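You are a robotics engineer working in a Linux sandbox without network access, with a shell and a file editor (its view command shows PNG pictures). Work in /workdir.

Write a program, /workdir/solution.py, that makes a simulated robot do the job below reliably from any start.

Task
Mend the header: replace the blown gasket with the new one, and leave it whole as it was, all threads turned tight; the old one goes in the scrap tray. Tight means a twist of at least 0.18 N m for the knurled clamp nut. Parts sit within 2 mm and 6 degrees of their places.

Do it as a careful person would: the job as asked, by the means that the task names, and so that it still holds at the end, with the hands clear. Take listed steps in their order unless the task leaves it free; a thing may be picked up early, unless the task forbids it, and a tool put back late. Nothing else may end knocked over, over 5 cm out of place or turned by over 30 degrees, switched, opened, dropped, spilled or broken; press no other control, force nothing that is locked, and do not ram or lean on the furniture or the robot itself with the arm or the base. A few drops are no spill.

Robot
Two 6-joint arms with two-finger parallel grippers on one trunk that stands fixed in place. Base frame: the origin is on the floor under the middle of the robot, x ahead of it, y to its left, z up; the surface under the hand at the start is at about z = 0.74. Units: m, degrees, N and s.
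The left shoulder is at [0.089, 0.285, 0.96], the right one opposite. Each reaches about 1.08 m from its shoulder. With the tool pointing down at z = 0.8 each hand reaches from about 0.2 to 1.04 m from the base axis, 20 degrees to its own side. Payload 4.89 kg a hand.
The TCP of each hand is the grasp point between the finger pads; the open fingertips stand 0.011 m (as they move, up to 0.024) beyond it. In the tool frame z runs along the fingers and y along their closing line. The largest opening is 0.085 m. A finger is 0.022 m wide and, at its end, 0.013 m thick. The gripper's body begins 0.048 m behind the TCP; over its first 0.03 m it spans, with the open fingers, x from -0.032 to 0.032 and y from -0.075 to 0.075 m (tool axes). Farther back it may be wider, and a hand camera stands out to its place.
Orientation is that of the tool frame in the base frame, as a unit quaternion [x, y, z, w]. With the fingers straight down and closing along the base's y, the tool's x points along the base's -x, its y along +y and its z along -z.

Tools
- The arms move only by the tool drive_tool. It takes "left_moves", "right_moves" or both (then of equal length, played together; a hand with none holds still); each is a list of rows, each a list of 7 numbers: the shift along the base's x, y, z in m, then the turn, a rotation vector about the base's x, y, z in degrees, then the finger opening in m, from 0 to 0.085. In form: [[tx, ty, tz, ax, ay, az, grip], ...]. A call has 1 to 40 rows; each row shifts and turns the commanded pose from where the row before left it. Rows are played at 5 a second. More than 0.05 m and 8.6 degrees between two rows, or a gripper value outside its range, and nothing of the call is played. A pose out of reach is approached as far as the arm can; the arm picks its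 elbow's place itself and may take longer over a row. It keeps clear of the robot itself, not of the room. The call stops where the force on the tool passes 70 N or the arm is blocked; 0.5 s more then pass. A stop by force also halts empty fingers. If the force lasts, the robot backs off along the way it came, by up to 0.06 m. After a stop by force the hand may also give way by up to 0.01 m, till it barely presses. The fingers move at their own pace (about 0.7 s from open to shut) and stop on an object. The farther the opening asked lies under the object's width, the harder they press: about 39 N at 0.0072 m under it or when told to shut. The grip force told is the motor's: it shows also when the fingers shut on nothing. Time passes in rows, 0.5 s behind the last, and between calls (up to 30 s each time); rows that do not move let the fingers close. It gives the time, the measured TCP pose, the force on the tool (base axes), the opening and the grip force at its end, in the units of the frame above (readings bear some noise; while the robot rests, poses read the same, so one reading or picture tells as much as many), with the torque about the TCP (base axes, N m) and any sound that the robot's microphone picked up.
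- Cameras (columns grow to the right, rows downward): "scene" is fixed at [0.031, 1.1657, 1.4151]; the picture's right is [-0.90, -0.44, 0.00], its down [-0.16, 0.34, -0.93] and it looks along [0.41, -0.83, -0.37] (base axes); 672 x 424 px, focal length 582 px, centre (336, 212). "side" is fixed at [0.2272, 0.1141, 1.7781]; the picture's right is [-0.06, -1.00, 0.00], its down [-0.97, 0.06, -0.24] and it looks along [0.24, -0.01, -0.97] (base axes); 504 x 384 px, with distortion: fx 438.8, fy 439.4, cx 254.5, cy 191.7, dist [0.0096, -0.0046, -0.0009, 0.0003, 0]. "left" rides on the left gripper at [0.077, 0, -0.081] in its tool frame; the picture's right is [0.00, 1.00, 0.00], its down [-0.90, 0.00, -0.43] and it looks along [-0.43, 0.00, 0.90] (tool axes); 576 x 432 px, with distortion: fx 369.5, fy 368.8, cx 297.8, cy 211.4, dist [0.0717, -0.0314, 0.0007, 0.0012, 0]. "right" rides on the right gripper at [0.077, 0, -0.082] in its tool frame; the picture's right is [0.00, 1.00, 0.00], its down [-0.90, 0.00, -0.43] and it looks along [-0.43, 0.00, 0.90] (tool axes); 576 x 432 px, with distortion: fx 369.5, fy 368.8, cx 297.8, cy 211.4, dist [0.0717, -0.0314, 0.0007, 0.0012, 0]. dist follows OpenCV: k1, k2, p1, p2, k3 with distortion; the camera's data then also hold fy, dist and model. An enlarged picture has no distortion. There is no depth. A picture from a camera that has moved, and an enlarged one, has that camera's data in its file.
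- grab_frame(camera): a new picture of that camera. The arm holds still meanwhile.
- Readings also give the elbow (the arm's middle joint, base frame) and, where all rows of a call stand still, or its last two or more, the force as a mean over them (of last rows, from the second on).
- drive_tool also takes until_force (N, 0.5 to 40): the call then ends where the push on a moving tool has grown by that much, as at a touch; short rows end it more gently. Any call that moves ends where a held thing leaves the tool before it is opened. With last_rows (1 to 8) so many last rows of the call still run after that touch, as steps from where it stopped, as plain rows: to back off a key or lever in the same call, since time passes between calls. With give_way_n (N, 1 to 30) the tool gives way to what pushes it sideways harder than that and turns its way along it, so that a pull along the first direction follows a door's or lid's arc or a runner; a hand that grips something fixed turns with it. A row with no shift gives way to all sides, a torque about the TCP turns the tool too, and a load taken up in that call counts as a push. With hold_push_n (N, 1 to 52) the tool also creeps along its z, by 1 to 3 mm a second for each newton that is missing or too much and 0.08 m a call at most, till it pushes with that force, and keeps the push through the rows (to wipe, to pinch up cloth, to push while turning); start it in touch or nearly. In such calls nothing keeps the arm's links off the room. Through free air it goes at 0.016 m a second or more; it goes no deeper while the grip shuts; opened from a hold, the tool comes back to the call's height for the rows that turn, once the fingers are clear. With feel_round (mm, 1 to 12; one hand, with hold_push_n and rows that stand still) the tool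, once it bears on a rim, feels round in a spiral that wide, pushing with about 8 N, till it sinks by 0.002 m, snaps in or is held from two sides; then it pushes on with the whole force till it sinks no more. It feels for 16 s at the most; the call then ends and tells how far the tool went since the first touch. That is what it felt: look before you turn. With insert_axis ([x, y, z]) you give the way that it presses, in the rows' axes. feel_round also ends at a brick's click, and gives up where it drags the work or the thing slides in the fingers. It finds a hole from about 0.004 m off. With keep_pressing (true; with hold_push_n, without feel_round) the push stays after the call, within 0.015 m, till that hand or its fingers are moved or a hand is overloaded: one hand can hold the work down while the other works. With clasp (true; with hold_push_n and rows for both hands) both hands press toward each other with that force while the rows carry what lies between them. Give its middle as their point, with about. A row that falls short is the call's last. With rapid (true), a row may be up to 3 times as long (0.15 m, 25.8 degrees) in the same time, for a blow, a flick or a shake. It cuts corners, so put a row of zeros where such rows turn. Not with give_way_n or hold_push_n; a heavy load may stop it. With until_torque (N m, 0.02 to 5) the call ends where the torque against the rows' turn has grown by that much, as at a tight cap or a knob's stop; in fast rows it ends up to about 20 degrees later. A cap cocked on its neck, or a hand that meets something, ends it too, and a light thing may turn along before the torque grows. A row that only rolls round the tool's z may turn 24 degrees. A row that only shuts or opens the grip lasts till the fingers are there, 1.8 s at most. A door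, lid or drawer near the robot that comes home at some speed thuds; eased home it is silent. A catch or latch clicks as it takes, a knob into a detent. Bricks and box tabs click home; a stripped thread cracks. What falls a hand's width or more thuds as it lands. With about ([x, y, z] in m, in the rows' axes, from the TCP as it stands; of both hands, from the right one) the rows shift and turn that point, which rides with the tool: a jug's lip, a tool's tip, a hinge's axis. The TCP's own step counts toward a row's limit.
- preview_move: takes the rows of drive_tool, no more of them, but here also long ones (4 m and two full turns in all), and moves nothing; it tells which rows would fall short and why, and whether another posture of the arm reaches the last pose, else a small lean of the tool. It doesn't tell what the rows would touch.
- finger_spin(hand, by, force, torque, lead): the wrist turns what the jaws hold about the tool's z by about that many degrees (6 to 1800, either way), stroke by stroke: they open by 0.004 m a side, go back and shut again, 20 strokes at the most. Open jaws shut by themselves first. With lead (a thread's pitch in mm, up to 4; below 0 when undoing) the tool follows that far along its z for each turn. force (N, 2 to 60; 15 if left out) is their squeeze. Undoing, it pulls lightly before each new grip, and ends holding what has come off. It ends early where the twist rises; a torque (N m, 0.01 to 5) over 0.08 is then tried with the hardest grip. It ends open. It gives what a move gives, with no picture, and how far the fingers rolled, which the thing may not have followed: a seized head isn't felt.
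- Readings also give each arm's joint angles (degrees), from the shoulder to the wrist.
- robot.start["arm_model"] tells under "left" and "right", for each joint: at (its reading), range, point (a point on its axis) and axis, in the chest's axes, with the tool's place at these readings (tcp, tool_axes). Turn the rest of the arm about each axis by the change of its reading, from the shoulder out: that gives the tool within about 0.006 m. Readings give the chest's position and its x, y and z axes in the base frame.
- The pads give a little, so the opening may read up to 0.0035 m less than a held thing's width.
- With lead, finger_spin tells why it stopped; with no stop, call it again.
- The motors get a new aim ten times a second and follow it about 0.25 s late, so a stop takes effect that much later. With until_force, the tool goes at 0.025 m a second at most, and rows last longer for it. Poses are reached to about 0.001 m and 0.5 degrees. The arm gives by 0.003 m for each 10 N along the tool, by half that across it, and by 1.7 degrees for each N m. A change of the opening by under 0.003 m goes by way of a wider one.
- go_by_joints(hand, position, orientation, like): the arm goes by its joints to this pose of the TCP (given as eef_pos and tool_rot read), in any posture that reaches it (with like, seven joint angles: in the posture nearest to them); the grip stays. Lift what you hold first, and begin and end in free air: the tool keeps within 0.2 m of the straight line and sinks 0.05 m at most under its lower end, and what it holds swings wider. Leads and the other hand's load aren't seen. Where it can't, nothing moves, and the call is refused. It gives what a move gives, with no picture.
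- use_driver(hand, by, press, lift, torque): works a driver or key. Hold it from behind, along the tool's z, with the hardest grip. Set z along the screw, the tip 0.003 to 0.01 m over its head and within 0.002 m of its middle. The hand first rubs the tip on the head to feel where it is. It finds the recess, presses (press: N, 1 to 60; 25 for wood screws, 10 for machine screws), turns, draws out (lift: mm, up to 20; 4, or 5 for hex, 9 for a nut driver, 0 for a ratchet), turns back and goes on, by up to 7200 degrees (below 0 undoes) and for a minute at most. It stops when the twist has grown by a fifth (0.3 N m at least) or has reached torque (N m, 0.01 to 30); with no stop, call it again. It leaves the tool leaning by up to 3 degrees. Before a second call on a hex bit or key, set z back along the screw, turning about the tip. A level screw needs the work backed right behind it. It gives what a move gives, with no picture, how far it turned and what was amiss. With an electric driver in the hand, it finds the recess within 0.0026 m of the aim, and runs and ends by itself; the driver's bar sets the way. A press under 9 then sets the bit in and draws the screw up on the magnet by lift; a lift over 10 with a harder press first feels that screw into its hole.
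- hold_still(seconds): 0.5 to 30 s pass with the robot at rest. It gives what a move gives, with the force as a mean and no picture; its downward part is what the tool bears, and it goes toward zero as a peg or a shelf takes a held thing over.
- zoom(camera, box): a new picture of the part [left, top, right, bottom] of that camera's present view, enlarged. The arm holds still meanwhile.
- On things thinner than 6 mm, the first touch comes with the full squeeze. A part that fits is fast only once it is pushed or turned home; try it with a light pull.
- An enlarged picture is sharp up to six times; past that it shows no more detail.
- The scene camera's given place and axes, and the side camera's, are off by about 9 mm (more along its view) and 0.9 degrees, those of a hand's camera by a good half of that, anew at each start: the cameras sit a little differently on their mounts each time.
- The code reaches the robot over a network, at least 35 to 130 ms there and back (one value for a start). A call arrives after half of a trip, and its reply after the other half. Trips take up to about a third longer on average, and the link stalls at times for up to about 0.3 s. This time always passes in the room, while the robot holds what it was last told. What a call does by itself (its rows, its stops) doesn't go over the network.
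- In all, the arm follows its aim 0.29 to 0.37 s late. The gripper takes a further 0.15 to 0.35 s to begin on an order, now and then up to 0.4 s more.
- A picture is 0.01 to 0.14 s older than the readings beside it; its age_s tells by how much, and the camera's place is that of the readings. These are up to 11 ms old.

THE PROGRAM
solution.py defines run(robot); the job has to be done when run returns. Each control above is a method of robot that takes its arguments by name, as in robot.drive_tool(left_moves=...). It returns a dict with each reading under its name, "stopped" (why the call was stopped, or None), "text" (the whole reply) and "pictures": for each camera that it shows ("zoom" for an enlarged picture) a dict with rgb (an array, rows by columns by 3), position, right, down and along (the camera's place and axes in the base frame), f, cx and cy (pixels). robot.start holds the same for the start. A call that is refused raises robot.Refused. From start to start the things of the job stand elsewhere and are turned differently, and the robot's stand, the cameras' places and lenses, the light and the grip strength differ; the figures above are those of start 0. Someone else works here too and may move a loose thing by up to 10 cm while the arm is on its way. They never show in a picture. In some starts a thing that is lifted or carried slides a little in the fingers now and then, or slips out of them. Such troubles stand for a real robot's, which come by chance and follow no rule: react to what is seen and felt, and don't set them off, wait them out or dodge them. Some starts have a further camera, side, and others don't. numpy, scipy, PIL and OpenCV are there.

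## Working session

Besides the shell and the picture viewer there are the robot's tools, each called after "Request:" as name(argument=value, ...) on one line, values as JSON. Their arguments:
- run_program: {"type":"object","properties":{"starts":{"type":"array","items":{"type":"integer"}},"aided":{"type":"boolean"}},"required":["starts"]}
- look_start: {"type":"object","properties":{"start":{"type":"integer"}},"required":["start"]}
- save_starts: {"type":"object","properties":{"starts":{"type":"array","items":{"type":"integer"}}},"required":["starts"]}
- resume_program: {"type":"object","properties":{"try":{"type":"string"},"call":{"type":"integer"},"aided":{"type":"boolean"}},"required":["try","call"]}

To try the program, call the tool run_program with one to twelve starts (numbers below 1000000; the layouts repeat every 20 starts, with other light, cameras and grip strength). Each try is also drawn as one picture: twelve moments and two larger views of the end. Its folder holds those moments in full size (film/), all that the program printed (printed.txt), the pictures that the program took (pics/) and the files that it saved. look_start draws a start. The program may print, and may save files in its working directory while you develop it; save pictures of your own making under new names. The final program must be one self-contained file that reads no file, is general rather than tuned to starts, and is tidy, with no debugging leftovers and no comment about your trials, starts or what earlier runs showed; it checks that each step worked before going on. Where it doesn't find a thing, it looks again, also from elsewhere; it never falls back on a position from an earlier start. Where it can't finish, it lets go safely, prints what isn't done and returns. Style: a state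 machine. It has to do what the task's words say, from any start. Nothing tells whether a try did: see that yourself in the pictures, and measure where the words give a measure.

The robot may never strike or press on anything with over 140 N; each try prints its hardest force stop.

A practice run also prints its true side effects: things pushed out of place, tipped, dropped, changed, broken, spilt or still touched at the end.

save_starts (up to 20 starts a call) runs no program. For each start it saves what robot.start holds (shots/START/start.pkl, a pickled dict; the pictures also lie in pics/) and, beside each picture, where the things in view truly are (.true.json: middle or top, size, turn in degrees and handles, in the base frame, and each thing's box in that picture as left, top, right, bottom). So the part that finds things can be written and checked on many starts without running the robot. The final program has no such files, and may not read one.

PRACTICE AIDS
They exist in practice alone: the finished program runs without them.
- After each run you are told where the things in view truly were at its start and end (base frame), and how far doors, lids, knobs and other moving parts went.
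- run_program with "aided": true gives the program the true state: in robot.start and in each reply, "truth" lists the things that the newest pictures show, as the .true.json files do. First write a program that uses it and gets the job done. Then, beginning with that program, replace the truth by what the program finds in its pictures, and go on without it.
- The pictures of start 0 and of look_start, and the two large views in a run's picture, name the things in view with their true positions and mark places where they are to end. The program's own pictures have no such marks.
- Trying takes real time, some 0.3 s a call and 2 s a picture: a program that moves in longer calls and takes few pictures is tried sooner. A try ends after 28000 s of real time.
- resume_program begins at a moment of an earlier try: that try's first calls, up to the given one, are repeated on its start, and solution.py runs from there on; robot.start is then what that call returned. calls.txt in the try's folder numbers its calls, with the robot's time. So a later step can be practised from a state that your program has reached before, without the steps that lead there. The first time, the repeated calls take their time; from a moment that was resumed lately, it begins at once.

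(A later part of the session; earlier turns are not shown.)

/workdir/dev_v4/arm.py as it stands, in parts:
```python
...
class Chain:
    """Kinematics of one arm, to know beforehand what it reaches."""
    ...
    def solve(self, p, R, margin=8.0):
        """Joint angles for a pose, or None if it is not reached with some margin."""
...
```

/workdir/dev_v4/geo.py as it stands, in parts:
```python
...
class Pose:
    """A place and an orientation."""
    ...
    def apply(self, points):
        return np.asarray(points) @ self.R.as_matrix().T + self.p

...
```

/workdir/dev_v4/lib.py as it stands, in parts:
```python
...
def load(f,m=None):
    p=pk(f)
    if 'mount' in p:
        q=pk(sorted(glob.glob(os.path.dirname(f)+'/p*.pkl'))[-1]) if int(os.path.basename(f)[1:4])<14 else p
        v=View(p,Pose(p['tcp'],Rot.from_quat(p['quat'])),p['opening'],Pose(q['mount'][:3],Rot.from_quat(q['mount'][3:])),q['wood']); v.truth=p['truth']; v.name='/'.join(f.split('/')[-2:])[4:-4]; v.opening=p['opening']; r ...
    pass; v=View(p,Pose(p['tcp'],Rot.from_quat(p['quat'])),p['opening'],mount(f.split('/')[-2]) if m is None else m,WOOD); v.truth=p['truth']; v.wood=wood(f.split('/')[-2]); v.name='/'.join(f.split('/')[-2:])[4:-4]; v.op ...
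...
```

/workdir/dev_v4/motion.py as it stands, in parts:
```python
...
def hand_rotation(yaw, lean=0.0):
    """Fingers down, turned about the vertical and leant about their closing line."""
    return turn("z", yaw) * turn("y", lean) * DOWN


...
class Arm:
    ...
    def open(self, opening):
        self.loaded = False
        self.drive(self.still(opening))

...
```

View /workdir/pics/m.png

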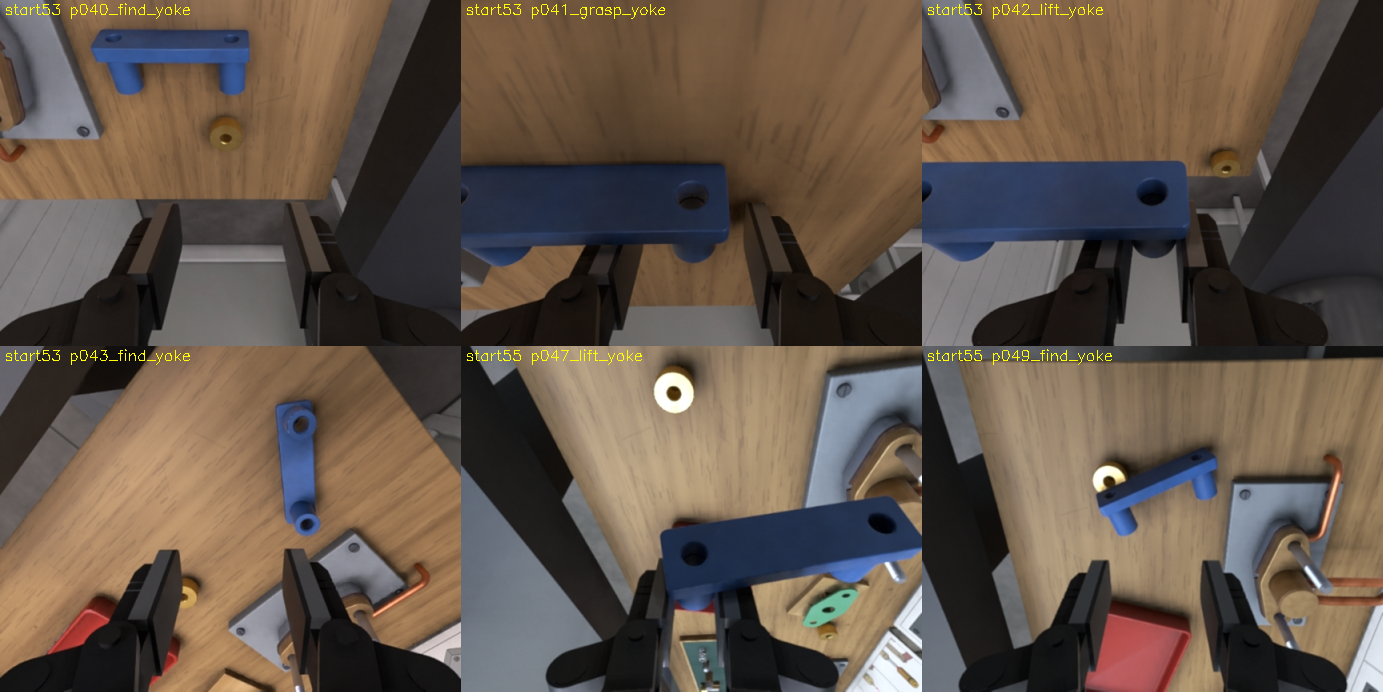

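```bash
cd /workdir/dev; cat lib.py | head -40; cat t17.py; cat > t23.py <<'E'
from lib import *
import pickle
S=pickle.load(open('../shots/0/start.pkl','rb'))
C=Chain(S,'left'); print(C.range)
for x in (0.42,0.45,0.5,0.6,0.75,0.88):
  for y in (-0.01,0.1,0.21):
    out=[]
    for lean in (50,59,66,73,84):
      for z in (0.845,0.91):
        q=C.solve(Pose([x-0.014,y,z],hand_rotation(180,lean)))
        out.append('-' if q is None else 'x')
      out.append(' ')
    q=C.solve(Pose([x-0.014,y,0.845],hand_rotation(180,59)),-50)
    print(x,y,''.join(out),None if q is None else np.round(q), hand_rotation(180,59).apply([0,0,1]).round(2))
E
python3 t23.py
```

```text
import sys,glob,pickle,os,json,time
exec(''.join(open(f'/workdir/dev/{n}.py').read() for n in ('geo','shapes','see','motion','bench','job')))
SHAPES={'new gasket':NEW_GASKET.shape,'old gasket':OLD_GASKET.shape,'casting':CASTING.shape,'yoke':YOKE.shape,'nut':NUT.shape,'tray':TRAY.shape}
np.set_printoptions(suppress=True,linewidth=200,precision=2)
def files(run,tag): return sorted(glob.glob(f'/workdir/runs/{run}/p*_{tag}.pkl'))
def pk(f):
    p=pickle.load(open(f,'rb'))
    if p['rgb'].ndim<3: p['rgb']=cv2.imdecode(p['rgb'],1)
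    return p
def mount(run):
    f=f'/workdir/runs/{run}/mount2.json'
    if not os.path.exists(f):
        V=[load(x,Pose()) for x in files(run,'[sv]?')]; m=V[0].hand.inv()*camera_pose(pk(files(run,'s0')[0]))
        for v in V: v.set_mount(m)
        m,n=calibrate(V,m); json.dump([*m.p,*m.R.as_quat()],open(f,'w'))
    m=json.load(open(f)); return Pose(m[:3],Rot.from_quat(m[3:]))
def load(f,m=None):
    p=pk(f)
    if 'mount' in p:
        q=pk(sorted(glob.glob(os.path.dirname(f)+'/p*.pkl'))[-1]) if int(os.path.basename(f)[1:4])<14 else p
        v=View(p,Pose(p['tcp'],Rot.from_quat(p['quat'])),p['opening'],Pose(q['mount'][:3],Rot.from_quat(q['mount'][3:])),q['wood']); v.truth=p['truth']; v.name='/'.join(f.split('/')[-2:])[4:-4]; v.opening=p['opening']; return v
    pass; v=View(p,Pose(p['tcp'],Rot.from_quat(p['quat'])),p['opening'],mount(f.split('/')[-2]) if m is None else m,WOOD); v.truth=p['truth']; v.wood=wood(f.split('/')[-2]); v.name='/'.join(f.split('/')[-2:])[4:-4]; v.opening=p['opening']; return v
NAMES={'new gasket':'new gasket','old gasket':'blown gasket','casting':'header casting','yoke':'clamp yoke','nut':'knurled clamp nut','tray':'scrap tray'}
HALF={'new gasket':(0,0,1),'old gasket':(0,0,1),'casting':(0,29,16.5),'yoke':(0,0,17),'nut':(0,0,8),'tray':(0,0,4)}
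def truth(v,k):
    return [Pose(t.get('centre') or t['top'],turn('z',t['yaw']))*Pose(-np.array(HALF[k])*MM) for t in v.truth or [] if t['name']==NAMES[k]]
def draw(v,items,sc=2,box=None):
    im=cv2.resize(v.rgb,None,fx=sc,fy=sc,interpolation=cv2.INTER_CUBIC)
    for sh,pose in items:
        e=sh.edges_from(pose.inv().apply(v.eye))[0]; e=e[v.shows(pose.apply(e))]
        for u in (v.project(pose.apply(e[:,:3]))+.5)*sc-.5: cv2.circle(im,tuple(np.round(u).astype(int).tolist()),1,(0,255,255) if sh.paint else (255,0,255),-1)
    if box: im=np.ascontiguousarray(im[int(box[1]*sc):int(box[3]*sc),int(box[0]*sc):int(box[2]*sc)])
    cv2.putText(im,v.name,(4,14),0,0.5,(255,255,0),1); return im
def sheet(ims,cols,out='/workdir/pics/m.png'):
    ims=list(ims)
    while len(ims)%cols: ims.append(ims[0]*0)
    cv2.imwrite(out,np.vstack([np.hstack(ims[j:j+cols]) for j in range(0,len(ims),cols)])[:,:,::-1])
def diff(a,b,period=360):
    return np.r_[(a.p-b.p)*1e3,(a.yaw-b.yaw+period/2)%period-period/2,a.tilt]

from t10 import *
def job(run):
    j=mock(run); start=pickle.load(open(sorted(glob.glob('/workdir/shots/*/start.pkl'))[0],'rb'))
    class Rb: pass
    rb=Rb(); rb.start=start; j.arm=Arm(rb,'left'); j.arm.gets_to=lambda *a:True; j.mount=j.views[-1].hand.inv()*Pose(j.views[-1].eye,Rot.from_matrix(j.views[-1].axes)); j.tries=0; j.survey_bench(); return j
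def show(j,tag=''):
    t0=time.time(); g=j.best_grip(); print('  %-11s %-6s %s cost %4.0f yaw %4.0f lean %3.0f %.1fs'%(j.part.name,tag,g.use,g.cost,(upright(g.hand).yaw)%360-180,lean_of(g.hand),time.time()-t0),end=''); return g
if __name__=='__main__':
  for run in sys.argv[1:]:
    t0=time.time(); j=job(run); print(run,np.round(j.header.p,3),'%.0fs'%(time.time()-t0))
    for part,goal in j.steps[:-1]:
        j.part=part; g=show(j,goal[4:]); j.held=g.hand.inv()*part.pose
        t0=time.time()
        if goal=='the bench':
            lying=Pose(j.header.p,turn('z',part.pose.yaw)); to=part.spot=j.make_room(part,lying,[lying*j.held.inv()])*lying
        elif goal=='the tray': to=j.tray.pose.raised(0.004)
        else: to=part.place; part.spot=None
        h=j.best_hand(Grip(0,same*j.held.inv()) for same in part.alike(to)); print('  -> %s cost %.0f %.1fs'%(np.round((to.p-j.header.p)*1e3),h.cost,time.time()-t0)); j.held=None; part.pose=to
[[-170.  170.]
 [ -95.  112.]
 [   2.  164.]
 [ -66.  273.]
 [-170.  170.]
 [-175.  175.]]
0.42 -0.01 xx xx -x -x --  [  55.   40.  127.  211.  135. -144.] [ 0.86 -0.   -0.52]
0.42 0.1 xx xx -x -x --  [  44.   40.  142.  233.  127. -154.] [ 0.86 -0.   -0.52]
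0.42 0.21 xx xx -x -- --  [  24.   48.  156.  260.  111. -167.] [ 0.86 -0.   -0.52]
0.45 -0.01 xx xx -x -x --  [  52.   41.  125.  212.  132. -147.] [ 0.86 -0.   -0.52]
0.45 0.1 xx xx -x -x --  [  40.   41.  140.  232.  124. -156.] [ 0.86 -0.   -0.52]
0.45 0.21 xx xx -x -- --  [  21.   46.  153.  256.  108. -169.] [ 0.86 -0.   -0.52]
0.5 -0.01 xx xx -x -x --  [  47.   43.  121.  213.  129. -151.] [ 0.86 -0.   -0.52]
0.5 0.1 xx xx -x -x --  [  35.   41.  135.  230.  120. -160.] [ 0.86 -0.   -0.52]
0.5 0.21 xx xx -- -- --  [  18.   43.  147.  248.  105. -171.] [ 0.86 -0.   -0.52]
0.6 -0.01 xx xx -x -x --  [  39.   46.  111.  210.  123. -157.] [ 0.86 -0.   -0.52]
0.6 0.1 xx xx -x -x --  [  28.   43.  124.  223.  114. -165.] [ 0.86 -0.   -0.52]
0.6 0.21 -- -- -- -- --  [  13.   42.  135.  235.  101. -173.] [ 0.86 -0.   -0.52]
0.75 -0.01 xx xx -x -x --  [  30.   54.   92.  201.  116. -163.] [ 0.86 -0.   -0.52]
0.75 0.1 xx xx -x -- --  [  21.   49.  104.  211.  108. -169.] [ 0.86 -0.   -0.52]
0.75 0.21 -- -- -- -- --  [   9.   47.  113.  219.   98. -175.] [ 0.86 -0.   -0.52]
0.88 -0.01 xx xx -x -x --  [  25.   63.   69.  189.  111. -166.] [ 0.86 -0.   -0.52]
0.88 0.1 xx xx -- -- --  [  17.   58.   82.  198.  104. -171.] [ 0.86 -0.   -0.52]
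0.88 0.21 -- -- -- -- --  [   7.   54.   91.  204.   96. -176.] [ 0.86 -0.   -0.52]
```

```bash
cd /workdir/dev; cat t10.py; cat e10.py; head -30 base.py; ls ../runs/029_start53 | head -8; grep -n "" ../runs/029_start53/calls.txt | sed -n '245,262p' | cut -c1-150; cat mks.sh; ls ../shots
```

```text
# finds parts from scratch in pictures where they lie on the bench; compares with the truth
from lib import *
import collections
def setup(run):
    j=mock(run)
    for i in (5,6): j.search(j.parts[i],*j.views[:3])
    j.run_name=run
    j.bench=Bench(j.header.p,j.views,j.standing()); return j
def test(j,f,i,show=None):
    v=load(f); p=j.parts[i]; raw=[t for t in v.truth or [] if t['name']==NAMES[TN[i]]]
    for q,n in zip(j.parts,TN):
        T=[t for t in v.truth or [] if t['name']==NAMES[n] and not t.get('tilt')]
        if n!='nut' and q is not p and T: q.pose=Pose(T[0].get('centre') or T[0]['top'],turn('z',T[0]['yaw']))*Pose(-np.array(HALF[n])*MM)
    if i<2 and len(raw)==2:
        raw.sort(key=lambda t:-t['tilt']-(min(abs(t['centre'][2]-z) for z in (.748,.823))>.003)); j.parts[1-i].pose=Pose(raw[1]['centre'])*Pose([0,0,-.008])
    if not raw: return
    p.pose=p.place; t0=time.time(); p.pose=p.place.raised(0.3); s=best_of(j.confirm(v,p,g) for g in j.askew(v,p)) if os.environ.get('ASKEW') else j.spot(v,p); t=raw[0]
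    if s: print(v.name,'sup %.2f paint %.2f'%(s.support,v.painted(p.shape,s.pose)),'err',np.round((s.pose.apply(np.array(HALF[TN[i]])*MM)-t['centre'])*1e3,1),'tilt %.0f/%d'%(s.pose.tilt,t['tilt']),'%.1fs'%(time.time()-t0),flush=True)
    else: print(v.name,'NONE tilt',t['tilt'],'%.1fs'%(time.time()-t0),flush=True)
    if show is not None: show.append(draw(v,[(p.shape,s.pose)] if s else [],0.8))
if __name__=='__main__':
    show=[]
    for spec in sys.argv[1:]:
        run,ns=spec.split(':'); j=setup(run)
        for n in ns.split(','):
            f=glob.glob(f'/workdir/runs/{run}/p{int(n):03d}_*.pkl')[0]; test(j,f,KEY[f[:-4].split('_')[-1]],show)
    sheet(show,3)
def job(robot):
    b=Mon(robot,'left'); b.grip=0.04; b.R=hand_pose(90); b.watch(robot.start,'start')
    def free(): return b.known['casting']['centre'][2]-b.known['old']['centre'][2]>0.021
    import builtins; pr=builtins.print; builtins.print=lambda *a,**k: None if a and a[0] in('MOVED','SLIDE') else pr(*a,**k)
    b.set_grip(0.018); z=b.p[2]; g=0.018; rng=np.random.default_rng(1); P=np.array([0.4267,0.0747,z])
    def drag(d,a): 
        b.drive([[*d,0,0,0,a,g]]+[[0,0,0.004,0,0,0,g]]*5+[[*-np.array(d),0,0,0,-a,g]]+b.still())
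    pats={'x':[((0.004,0),0),((-0.004,0),0)],'twist':[((0,0),4),((0,0),-4)],'y':[((0,0.004),0),((0,-0.004),0)],'diag':[((0.003,0.003),0),((-0.003,-0.003),0),((0.003,-0.003),0),((-0.003,0.003),0)]}
    for trial in range(12):
        name=list(pats)[trial%4]
        b.move(P+[*rng.uniform(-0.0006,0.0006,2),0.003],step=0.005); b.feel(z-0.005,6,0.003); b.move(b.p-UP*0.008,step=0.002,rest=3); f=b.read('wrist_force')[2]; b.move(b.p+UP*0.008,step=0.002)
        b.move(P+UP*0.008,step=0.005)
        if free(): print(trial,'not stuck',f); continue
        for i in range(6):
            drag(*pats[name][i%len(pats[name])])
            if free(): break
            b.move(P+UP*0.008,step=0.01)
        print(trial,name,'press',f,'free' if free() else 'STUCK',i+1,b.known['casting']['tilt'],b.known['old']['tilt'])
import numpy as np, cv2, pickle
from scipy.spatial.transform import Rotation as Rot
np.set_printoptions(suppress=True,linewidth=200)
DOWN = Rot.from_quat([0,1,0,0])
def pose(yaw,tilt=0): return Rot.from_euler('z',yaw,degrees=True)*Rot.from_euler('y',tilt,degrees=True)*DOWN
def brief(r,h='left'):
    return ' | '.join(l for l in r['text'].split('\n') if not l.startswith(('right','chest')) and 'elbow' not in l)
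class Arm:
    def __init__(s, robot,h):
        s.r=robot; s.last=robot.start; s.h=h
        s.grip=min(0.085,robot.start[h+'_opening']); s.sync()
    @property
    def pos(s): return np.array(s.last[s.h+'_eef_pos'])
    @property
    def rot(s): return Rot.from_quat(s.last[s.h+'_tool_rot'])
    def sync(s):
        s.p=s.pos; s.R=s.rot
    @property
    def yaw(s):
        j=s.last[s.h+'_joint angles']; g=(j[6]-j[0])*(1 if s.h=='left' else -1)
        y=(s.R*DOWN.inv()).as_euler('ZYX',degrees=True)[0]
        return y+360*round((g-y)/360)
    def call(s,name,**k):
        r=getattr(s.r,name)(**k)
        if 'left_eef_pos' in r: s.last=r
        return r
    def rows(s,rows,**k):
        rows=np.array(rows,float); s.grip=rows[-1][6]
        for i in range(0,len(rows),40):
            r=s.call('drive_tool',**{s.h+'_moves':rows[i:i+40].tolist()},**k)
calls.txt
film
film.png
log.json
p001_findheader_.pkl
p002_measureheader_.pkl
p003_measureheader_.pkl
p004_measureheader_.pkl
245:245 528.0 s preview_move
246:246 528.2 s preview_move
247:247 528.4 s preview_move
248:248 535.5 s drive_tool
249:249 535.6 s grab_frame
250:250 536.5 s preview_move
251:251 538.5 s drive_tool
252:252 541.5 s drive_tool
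253:253 542.5 s drive_tool
254:254 543.5 s drive_tool
255:255 544.5 s drive_tool
256:256 544.6 s grab_frame
257:257 546.4 s drive_tool
258:258 552.2 s drive_tool
259:259 553.2 s drive_tool
260:260 553.3 s grab_frame
261:261 568.1 s preview_move
262:262 568.3 s preview_move
#!/bin/sh
# mks.sh [extra files]: builds solution.py
cd /workdir/dev; cat geo.py shapes.py see.py motion.py bench.py job.py "$@" > ../solution.py; python3 -m py_compile ../solution.py && wc -l ../solution.py
0
1
10
11
12
13
14
15
16
17
18
19
2
3
4
5
6
7
8
9
```

```bash
cd /workdir/dev; cat geo.py see.py
```

```text
"""Mends the header: nuts, yoke and casting off, the blown gasket to the scrap tray, the new one on, all back and tight.

The left hand does the work and its camera all the looking. Things are found by fitting their outlines to pictures.
"""
from collections import namedtuple
from contextlib import suppress
from copy import copy
from itertools import chain, islice, product

import numpy as np
import cv2
from scipy import ndimage
from scipy.optimize import least_squares
from scipy.spatial.transform import Rotation as Rot

MM = 0.001
UP = np.array([0.0, 0.0, 1.0])
DOWN = Rot.from_quat([0, 1, 0, 0])


# ---------------------------------------------------------------- geometry

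def turn(axis, degrees):
    return Rot.from_euler(axis, degrees, degrees=True)


def unit(v):
    return v / np.linalg.norm(v, axis=-1, keepdims=True)


class Pose:
    """A place and an orientation."""

    def __init__(self, p=(0, 0, 0), R=Rot.identity()):
        self.p, self.R = np.array(p, float), R

    def __mul__(self, other):
        return Pose(self.apply(other.p), self.R * other.R)

    def inv(self):
        return Pose(-self.R.inv().apply(self.p), self.R.inv())

    def apply(self, points):
        return np.asarray(points) @ self.R.as_matrix().T + self.p

    def raised(self, dz):
        return Pose(self.p + UP * dz, self.R)

    def nudged(self, step, axes):
        """Shifted along and turned about these axes (mm, degrees)."""
        return Pose(self.p + axes.apply(step[:3]) * MM, Rot.from_rotvec(axes.apply(step[3:]), degrees=True) * self.R)

    def turned(self, R, about):
        return Pose(about + R.apply(self.p - about), R * self.R)

    def apart(self, other):
        return np.linalg.norm(self.p - other.p)

    def angle(self, other):
        return np.degrees((self.R * other.R.inv()).magnitude())

    @property
    def yaw(self):
        x = self.R.apply([1, 0, 0])
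        return np.degrees(np.arctan2(x[1], x[0]))

    @property
    def tilt(self):
        return np.degrees(np.arccos(np.clip(self.R.apply(UP)[2], -1, 1)))


def outline(circles, spacing=2.0):
    """Evenly spaced points round the convex hull of circles (x, y, radius)."""
    angle = np.linspace(0, 2 * np.pi, 96, endpoint=False)
    points = np.vstack([[x, y] + r * np.c_[np.cos(angle), np.sin(angle)] for x, y, r in circles])
    hull = points[cv2.convexHull(points.astype(np.float32), returnPoints=False).ravel()]
    hull = np.vstack([hull, hull[:1]])
    way = np.r_[0, np.cumsum(np.linalg.norm(np.diff(hull, axis=0), axis=1))]
    at = np.linspace(0, way[-1], max(20, int(way[-1] / spacing)), endpoint=False)
    return np.c_[np.interp(at, way, hull[:, 0]), np.interp(at, way, hull[:, 1])]


def rounded_box(a, b, r, x=0, y=0):
    return [(x + i * (a - r), y + j * (b - r), r) for i in (-1, 1) for j in (-1, 1)]


def ring(circles, z, spacing=2.0):
    """Rows of point, tangent and radius (none) along a level outline; drawn in mm, given in m."""
    xy = outline(circles, spacing)
    along = unit(np.roll(xy, -1, 0) - np.roll(xy, 1, 0))
    return np.c_[xy * MM, np.full(len(xy), z * MM), along, np.zeros((len(xy), 2))]


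def flanks(line, radius):
    """The two outlines of a round rod that runs along a line."""
    return np.vstack([np.c_[line[:, :6], np.full(len(line), side * radius * MM)] for side in (-1, 1)])


class Prism:
    """An upright convex body: the hull of some circles between two heights (mm)."""

    def __init__(self, circles, low, high):
        self.circles, self.low, self.high = circles, low, high
        angle = np.linspace(0, 2 * np.pi, 24, endpoint=False)
        sides = np.c_[np.cos(angle), np.sin(angle)]
        reach = np.max([sides @ [x, y] + r for x, y, r in circles], axis=0)
        self.normals = np.vstack([np.c_[sides, np.zeros(24)], UP, -UP])
        self.limits = np.r_[reach, high, -low] * MM

    def rims(self, spacing=2.0):
        return np.vstack([ring(self.circles, z, spacing) for z in (self.low, self.high)])

    def core(self):
        """Points deep inside the body."""
        points = ring(self.circles, (self.low + self.high) / 2, 10)[:, :3]
        return (points + points.mean(0)) / 2

    def flanks(self):
        (x, y, radius), = self.circles
        return flanks(np.array([[x * MM, y * MM, z * MM, *UP] for z in np.arange(self.low + 1, self.high, 2)]), radius)

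    def distance(self, points):
        return (points @ self.normals.T - self.limits).max(-1)

    def hides(self, points, eye, grown):
        """Which points lie in or behind the body, seen from the eye."""
        room = self.limits + grown - points @ self.normals.T
        rate = (eye - points) @ self.normals.T
        at = room / np.where(np.abs(rate) < 1e-9, 1e-9, rate)
        enter = np.where(rate < -1e-9, at, 0).max(-1)
        leave = np.where(rate >= -1e-9, at, 1).min(-1)
        return enter < leave


class Shape:
    """What a thing looks like: solid bodies, edges, and patches of known colour."""

    def __init__(self, bodies, edges, paint=(), period=180):
        self.bodies, self.edges, self.period = bodies, np.vstack(edges), period
        self.points = np.vstack([body.rims(6) for body in bodies])[:, :3]
        self.core = np.vstack([body.core() for body in bodies])
        self.middle = self.points.mean(0)
        self.size = np.linalg.norm(self.points, axis=1).max()
        self.paint = [(colour, points[:, :3]) for colour, points in paint]

    def bottom(self, pose):
        return pose.apply(self.points)[:, 2].min()

    def top(self, pose):
        return pose.apply(self.points)[:, 2].max()

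    def distance(self, points):
        return np.min([body.distance(points) for body in self.bodies], axis=0)

    def edges_from(self, eye):
        """Points and tangents of the edges that are in sight from there."""
        points, along, radius = np.split(self.edges, [3, 6], axis=1)
        across = np.cross(along, unit(eye - points))
        sine = np.linalg.norm(across, axis=1)
        points = points + radius * across / np.maximum(sine, 1e-6)[:, None]
        seen = (sine > 0.35) & ~self.hides(points, eye)
        return points[seen], along[seen]

    def hides(self, points, eye, grown=-0.7 * MM):
        return np.any([body.hides(points, eye, grown) for body in self.bodies], axis=0)


# ---------------------------------------------------------------- pictures

WOOD = np.array([0.26, -0.32])
# Each colour's shades: log(red / green) and log(blue / green) as against the bench's, and how far they may stray.
COLOURS = {"wood": [(0, 0, 0.1, 0.12)], "green": [(-0.68, 0.08, 0.25, 0.25)], "blue": [(-0.6, 0.78, 0.3, 0.3)],
           "red": [(0.7, 0.26, 0.45, 0.25)], "copper": [(0.32, -0.12, 0.2, 0.2), (0.48, -0.38, 0.18, 0.2)],
           "rust": [(0.04, 0.21, 0.17, 0.13)], "steel": [(-0.26, 0.38, 0.14, 0.14)],
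           "brass": [(-0.24, -0.05, 0.13, 0.2), (-0.12, -0.16, 0.12, 0.15), (-0.02, -0.28, 0.14, 0.17), (0.14, -0.6, 0.12, 0.28)]}
FINE = (1.3, 0.8, 0.8)
Sighting = namedtuple("Sighting", "pose support")


def best_of(sightings):
    return max(filter(None, sightings), key=lambda seen: seen.support, default=None)


def sample(image, uv):
    uv = uv.astype(np.float32)
    return cv2.remap(image, uv[..., 0], uv[..., 1], cv2.INTER_LINEAR, borderMode=cv2.BORDER_REPLICATE)


def camera_pose(picture):
    axes = np.array([picture["right"], picture["down"], picture["along"]], float).T
    return Pose(picture["position"], Rot.from_matrix(axes))


def hidden(points, eye, screens):
    """Which points lie behind one of these things (shape and pose)."""
    backs = [(shape, pose.inv()) for shape, pose in screens]
    return np.any([shape.hides(back.apply(points), back.apply(eye), 0.7 * MM) for shape, back in backs], axis=0)


class View:
    """A picture of the hand camera, and the things known to stand in the way in it."""

    def __init__(self, picture, hand, opening, mount, wood):
        self.rgb, self.hand = np.ascontiguousarray(picture["rgb"]), hand
        self.lens = np.array([[picture["f"], 0, picture["cx"] - 0.5],
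                              [0, picture.get("fy", picture["f"]), picture["cy"] - 0.5], [0, 0, 1.0]])
        self.distortion = np.array(picture.get("dist", np.zeros(5)), float)
        smooth = cv2.GaussianBlur(self.rgb.astype(np.float32) / 255, (0, 0), 0.7)
        self.lab = cv2.cvtColor(smooth, cv2.COLOR_RGB2Lab) * np.float32([1, 1.5, 1.5])
        self.tint = np.log((smooth[..., ::2] + 0.02) / (smooth[..., 1:2] + 0.02))
        self.tint[smooth[..., :2].min(-1) > 0.94] = wood + COLOURS["brass"][0][:2]  # polished brass glares white
        self.wood = wood
        self.screens = [(gripper(opening), hand)]
        self.set_mount(mount)

    def set_mount(self, mount):
        camera = self.hand * mount
        self.eye, self.axes = camera.p, camera.R.as_matrix()

    def project(self, points):
        q = (points - self.eye) @ self.axes
        x, y = np.moveaxis(np.clip(q[..., :2] / np.maximum(q[..., 2:], 1e-3), -1.2, 1.2), -1, 0)
        k1, k2, p1, p2, k3 = self.distortion
        r2 = x * x + y * y
        gain = 1 + r2 * (k1 + r2 * (k2 + r2 * k3))
        bent = np.stack([x * gain + 2 * p1 * x * y + p2 * (r2 + 2 * x * x),
                         y * gain + 2 * p2 * x * y + p1 * (r2 + 2 * y * y)], -1)
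        return bent * self.lens.diagonal()[:2] + self.lens[:2, 2]

    def rays(self, pixels):
        """Lines of sight in the camera's own axes."""
        xy = cv2.undistortPoints(np.reshape(pixels, (-1, 1, 2)).astype(float), self.lens, self.distortion)[:, 0]
        return np.c_[xy, np.ones(len(xy))]

    def inside(self, uv):
        return ((uv > 4) & (uv < np.array(self.rgb.shape[1::-1]) - 5)).all(-1)

    def behind(self, things):
        """The same picture, with these things (shape and pose) known to be in the way too."""
        view = copy(self)
        view.screens = self.screens + things
        return view

    def shows(self, points):
        return self.inside(self.project(points)) & ~hidden(points, self.eye, self.screens)

    def tinted(self, name, tint):
        """How well tints match a colour, from 0 to 1."""
        stray = np.min([(((tint - self.wood - shade[:2]) / shade[2:]) ** 2).sum(-1) for shade in COLOURS[name]], axis=0)
        return 1 / (1 + stray ** 3)

    def colour(self, name, points):
        """How well the picture has this colour at these points."""
        uv = self.project(points).reshape(-1, points.shape[-2], 2)
        return (self.inside(uv) * self.tinted(name, sample(self.tint, uv))).reshape(points.shape[:-1])

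    def patches(self, name, pixels):
        """Lines of sight to the patches of a colour that have about this radius, the fullest first."""
        match = ndimage.gaussian_filter(self.tinted(name, self.tint) ** 4, 0.7 * pixels, mode="constant")
        peaks = np.argwhere((match == ndimage.maximum_filter(match, int(2 * pixels))) & (match > 0.2 * match.max()))
        peaks = peaks[np.argsort(-match[tuple(peaks.T)])]
        return [self.axes @ self.rays(peak[::-1])[0] for peak in peaks]

    def painted(self, shape, pose):
        """How well a thing in this pose has its colours."""
        seen = [(name, points[self.shows(pose.apply(points))]) for name, points in shape.paint]
        matches = [self.colour(name, pose.apply(points)) for name, points in seen if len(points) > 2]
        return float(np.concatenate(matches).mean()) if matches else 0.0

    def edge_maps(self, grid):
        """For eight directions on a level grid, how clearly an edge runs that way."""
        uv = self.project(grid)
        gx, gy = [cv2.Sobel(sample(self.lab, uv), cv2.CV_32F, *order) / 4 for order in ((0, 1), (1, 0))]
        xx, xy, yy = (gx * gx).sum(-1), (gx * gy).sum(-1), (gy * gy).sum(-1)
        weight = (self.inside(uv) / (xx + yy + 1e-6) / (xx + yy + 7.0 ** 2)).astype(np.float32)
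        ways = [(float(np.cos(a)), float(np.sin(a))) for a in np.arange(8) * np.pi / 8]
        return [cv2.GaussianBlur(cv2.dilate((s * s * xx - 2 * s * c * xy + c * c * yy) ** 2 * weight, np.ones((2, 2))), (3, 3), 0)
                for c, s in ways]

    def match_edges(self, shape, pose, reach):
        """Looks across each edge of a shape for the picture's nearest strong one.

        Gives the shape's points, their normals and the matches in the picture, and the matches' strengths (0 to 1).
        """
        points, tangents = shape.edges_from(pose.inv().apply(self.eye))
        seen = self.shows(pose.apply(points))
        if not seen.any():
            return np.zeros((0, 3)), np.zeros((0, 2)), np.zeros((0, 2)), np.zeros(0)
        uv = self.project(pose.apply(points[seen]))
        along = unit(self.project(pose.apply(points[seen] + MM * tangents[seen])) - uv)
        normal = along[:, ::-1] * [1, -1]
        reach = max(1.5, reach * self.lens[0, 0] / np.linalg.norm(pose.p - self.eye))
        steps = np.arange(-int(2 * reach) - 3, int(2 * reach) + 4) / 2
        line = uv[:, None] + steps[:, None] * normal[:, None]
        profile = sum(sample(self.lab, line + aside * along[:, None]) for aside in (-1.2, 0, 1.2)) / 3
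        slope = np.linalg.norm(profile[:, 4:] - profile[:, :-4], axis=-1)
        before, here, after, steps = slope[:, :-2], slope[:, 1:-1], slope[:, 2:], steps[3:-3]
        strength = here ** 2 / (here ** 2 + 4.0 ** 2) * ((here >= before) & (here > after))
        best = np.arange(len(uv)), (np.sqrt(here) * strength * np.exp(-(steps / reach) ** 2)).argmax(1)
        fine = (before - after)[best] / np.minimum((before - 2 * here + after)[best], -1e-6) / 4
        return points[seen], normal, uv + (steps[best[1]] + np.clip(fine, -0.25, 0.25))[:, None] * normal, strength[best]


def calibrate(views, mount):
    """How the camera really sits on the hand, from features seen in several pictures; and how many agree."""
    sift = cv2.SIFT_create(1500, contrastThreshold=0.008, enable_precise_upscale=True)
    found = [sift.detectAndCompute(cv2.cvtColor(view.rgb, cv2.COLOR_RGB2GRAY), None) for view in views]
    rays = [view.rays([point.pt for point in points]) for view, (points, _) in zip(views, found)]
    pairs = []
    for i in range(len(views)):
        for j in range(i):
            alike = [a for a, b in cv2.BFMatcher().knnMatch(found[i][1], found[j][1], k=2) if a.distance < 0.7 * b.distance]
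            if len(alike) > 8 and np.linalg.norm(views[i].eye - views[j].eye) > 0.01:
                pairs.append((views[i], views[j], rays[i][[m.queryIdx for m in alike]], rays[j][[m.trainIdx for m in alike]]))

    def misses(step):
        for view in views:
            view.set_mount(mount.nudged(step, mount.R))
        out = []
        for one, other, a, b in pairs:
            base = other.eye - one.eye
            line_a, line_b = np.cross(b @ other.axes.T, base) @ one.axes, np.cross(base, a @ one.axes.T) @ other.axes
            out.append((a * line_a).sum(1) / np.hypot(np.hypot(*line_a.T[:2]), np.hypot(*line_b.T[:2])))
        return np.concatenate(out) * views[0].lens[0, 0]

    step = np.zeros(6)
    for pixels in (8, 3, 1, 0.4):
        step = least_squares(misses, step, loss="cauchy", f_scale=pixels, x_scale=[1, 1, 1, 0.2, 0.2, 0.2]).x
    return mount.nudged(step, mount.R), int((np.abs(misses(step)) < 1).sum())


def fit(views, shape, start, freedom, reaches=(3, 3, 2, 2, *FINE), axes=Rot.identity()):
    """Fits a shape's edges to pictures; freedom is how far the pose may be off along and about the axes (mm, degrees).

    Gives the pose and the share of the edges that the pictures bear out.
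    """
    step, freedom = np.zeros(6), np.maximum(freedom, 1e-3)
    for reach in reaches:
        pose = start.nudged(step, axes)
        nearby = [start.nudged(step + 0.01 * way, axes) for way in np.eye(6)]
        rows = []
        for view in views:
            points, normal, found, strength = view.match_edges(shape, pose, reach * MM)
            size = np.linalg.norm(pose.p - view.eye) / view.lens[0, 0] / MM
            miss, *moved = [((found - view.project(at.apply(points))) * normal).sum(1) * size for at in (pose, *nearby)]
            rows.append(np.c_[miss, (miss - np.array(moved)).T / 0.01, strength, np.full(len(miss), size)])
        rows = np.vstack(rows)
        if len(rows) < 0.15 * len(shape.edges):
            return Sighting(start, 0.0)
        miss, J, strength, size = rows[:, 0], rows[:, 1:7], rows[:, 7], rows[:, 8]
        change = np.zeros(6)
        for _ in range(4):
            weight = strength / (1 + ((miss - J @ change) / (0.35 * reach)) ** 2)
            change = np.linalg.solve((J.T * weight) @ J + np.diag(4 / freedom ** 2), (J.T * weight) @ miss - 4 * step / freedom ** 2)
        step = step + change
    borne_out = np.abs(miss - J @ change) < np.maximum(0.6, size)
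    return Sighting(start.nudged(step, axes), float(np.mean(strength * borne_out)))


def sweep(view, shape, lying, half, count):
    """The likeliest poses of a thing that lies as given, but turned anyhow and up to half (m) away."""
    cell = max(1.5 * MM, half / 150)
    n, pad = int(half / cell), int(shape.size / cell) + 4
    steps = np.arange(-n - pad, n + pad + 1) * cell
    ground = np.stack(np.meshgrid(steps, steps, [0], indexing="ij"), -1)[:, :, 0] + lying.p
    maps = {}

    def layer(z, kind):
        level = round(z / 0.004)
        key = level, kind if kind in COLOURS else None
        if key not in maps:
            grid = ground + UP * level * 0.004
            maps[key] = view.colour(kind, grid).astype(np.float32) if key[1] else view.edge_maps(grid)
        return maps[key] if key[1] else maps[key][kind]

    paint = [(name, point) for name, points in shape.paint for point in points]
    paint = paint[::1 + len(paint) // 30]
    best, best_yaw = np.zeros((2, 2 * n + 1, 2 * n + 1), np.float32)
    for yaw in np.arange(0, shape.period if lying.tilt % 180 < 1 else 360, np.degrees(min(0.3, 2.5 * cell / shape.size))):
        R = turn("z", yaw) * lying.R
        edges = np.hstack(shape.edges_from(R.inv().apply(view.eye - lying.p)))
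        edges = edges[::1 + len(edges) // 130]
        along = R.apply(edges[:, 3:])
        ways = np.round(np.arctan2(along[:, 1], along[:, 0]) * 8 / np.pi).astype(int) % 8
        score = np.ones_like(best)
        for kinds, points, floor in ((ways.tolist(), edges[:, :3], 0), ([name for name, _ in paint], [p for _, p in paint], 0.3)):
            total = np.zeros_like(best)
            for kind, (x, y, z) in zip(kinds, R.apply(points)):
                i, j = pad + round(x / cell), pad + round(y / cell)
                total += layer(z, kind)[i:i + 2 * n + 1, j:j + 2 * n + 1]
            score *= floor + total / len(kinds)
        best_yaw[score > best] = yaw
        best = np.maximum(best, score)
    peaks = np.argwhere(best == ndimage.maximum_filter(best, int(0.03 / cell)))
    peaks = peaks[np.argsort(-best[tuple(peaks.T)])[:count]]
    return [Pose(ground[i + pad, j + pad], turn("z", best_yaw[i, j]) * lying.R) for i, j in peaks if best[i, j] > 0.15]


def tumble(view, shape, point, count):
    """The likeliest poses, in any orientation, of a thing whose paint has its middle near this point."""
    (colour, paint), = shape.paint
    cell, n, distance = max(MM, shape.size / 35), 8, np.linalg.norm(view.eye - point)
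    facing, pad = Pose(point, Rot.align_vectors(view.eye - point, UP)[0]), int(1.5 * shape.size / cell)
    steps = np.arange(-pad - n, pad + n + 1) * cell
    grid = facing.apply(np.stack(np.meshgrid(steps, steps, [0], indexing="ij"), -1)[:, :, 0])
    maps = np.float32([*view.edge_maps(grid), view.colour(colour, grid)])
    windows = np.lib.stride_tricks.sliding_window_view(maps, (2 * n + 1, 2 * n + 1), axis=(1, 2))
    spins = np.arange(0, 2 * np.pi, 2.5 * cell / shape.size)[:, None]

    def response(kinds, points):
        xy = (points[:, 0] + 1j * points[:, 1]) / (1 - points[:, 2] / distance) * np.exp(1j * spins) / cell + pad * (1 + 1j)
        i, j = np.clip(np.round([xy.real, xy.imag]), 0, 2 * pad).astype(int)
        return windows[kinds, i, j].mean(1)

    found = []
    for pitch in range(-80, 81, 16) if shape.period > 1 else [0]:
        for roll in np.linspace(0, 360, int(23 * np.cos(np.radians(pitch))), endpoint=False):
            side = Pose(R=turn("xy", (roll, pitch))) * Pose(-(2 * paint.mean(0) + shape.middle) / 3)
            points, along = shape.edges_from(side.inv().apply(UP * distance))
            if len(points) < 0.15 * len(shape.edges):
                continue
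            some, along = slice(None, None, 1 + len(points) // 90), side.R.apply(along)
            ways = np.round((np.arctan2(along[some, 1], along[some, 0]) + spins) * 8 / np.pi).astype(int) % 8
            covered = len(np.unique(np.round(side.apply(paint)[:, :2] / 0.004), axis=0))
            score = response(ways, side.apply(points[some])) * response(8, side.apply(paint)) * np.sqrt(covered)
            k, i, j = np.unravel_index(score.argmax(), score.shape)
            found.append((score.max(), facing * Pose([(i - n) * cell, (j - n) * cell, 0], turn("z", np.degrees(spins[k, 0]))) * side))
    return sorted(found, key=lambda pair: -pair[0])[:count]


def track(view, shape, expected, freedom, axes=Rot.identity()):
    """Fits a shape near where it is expected, starting afresh from all round while that fits better."""
    ways = np.diag(freedom)[np.greater(freedom, 2)]
    seen = fit([view], shape, expected, freedom, axes=axes)
    for _ in range(4):
        other = best_of(fit([view], shape, seen.pose.nudged(size * way, axes), freedom, (3, 2, 1.3, 0.8), axes)
                        for size in (0.6, -0.6, 1.4, -1.4) for way in ways if seen.support < 0.8)
        if not other or other.support < seen.support + 0.02:
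            break
        seen = other
    return fit([view], shape, seen.pose, freedom, FINE, axes)
```

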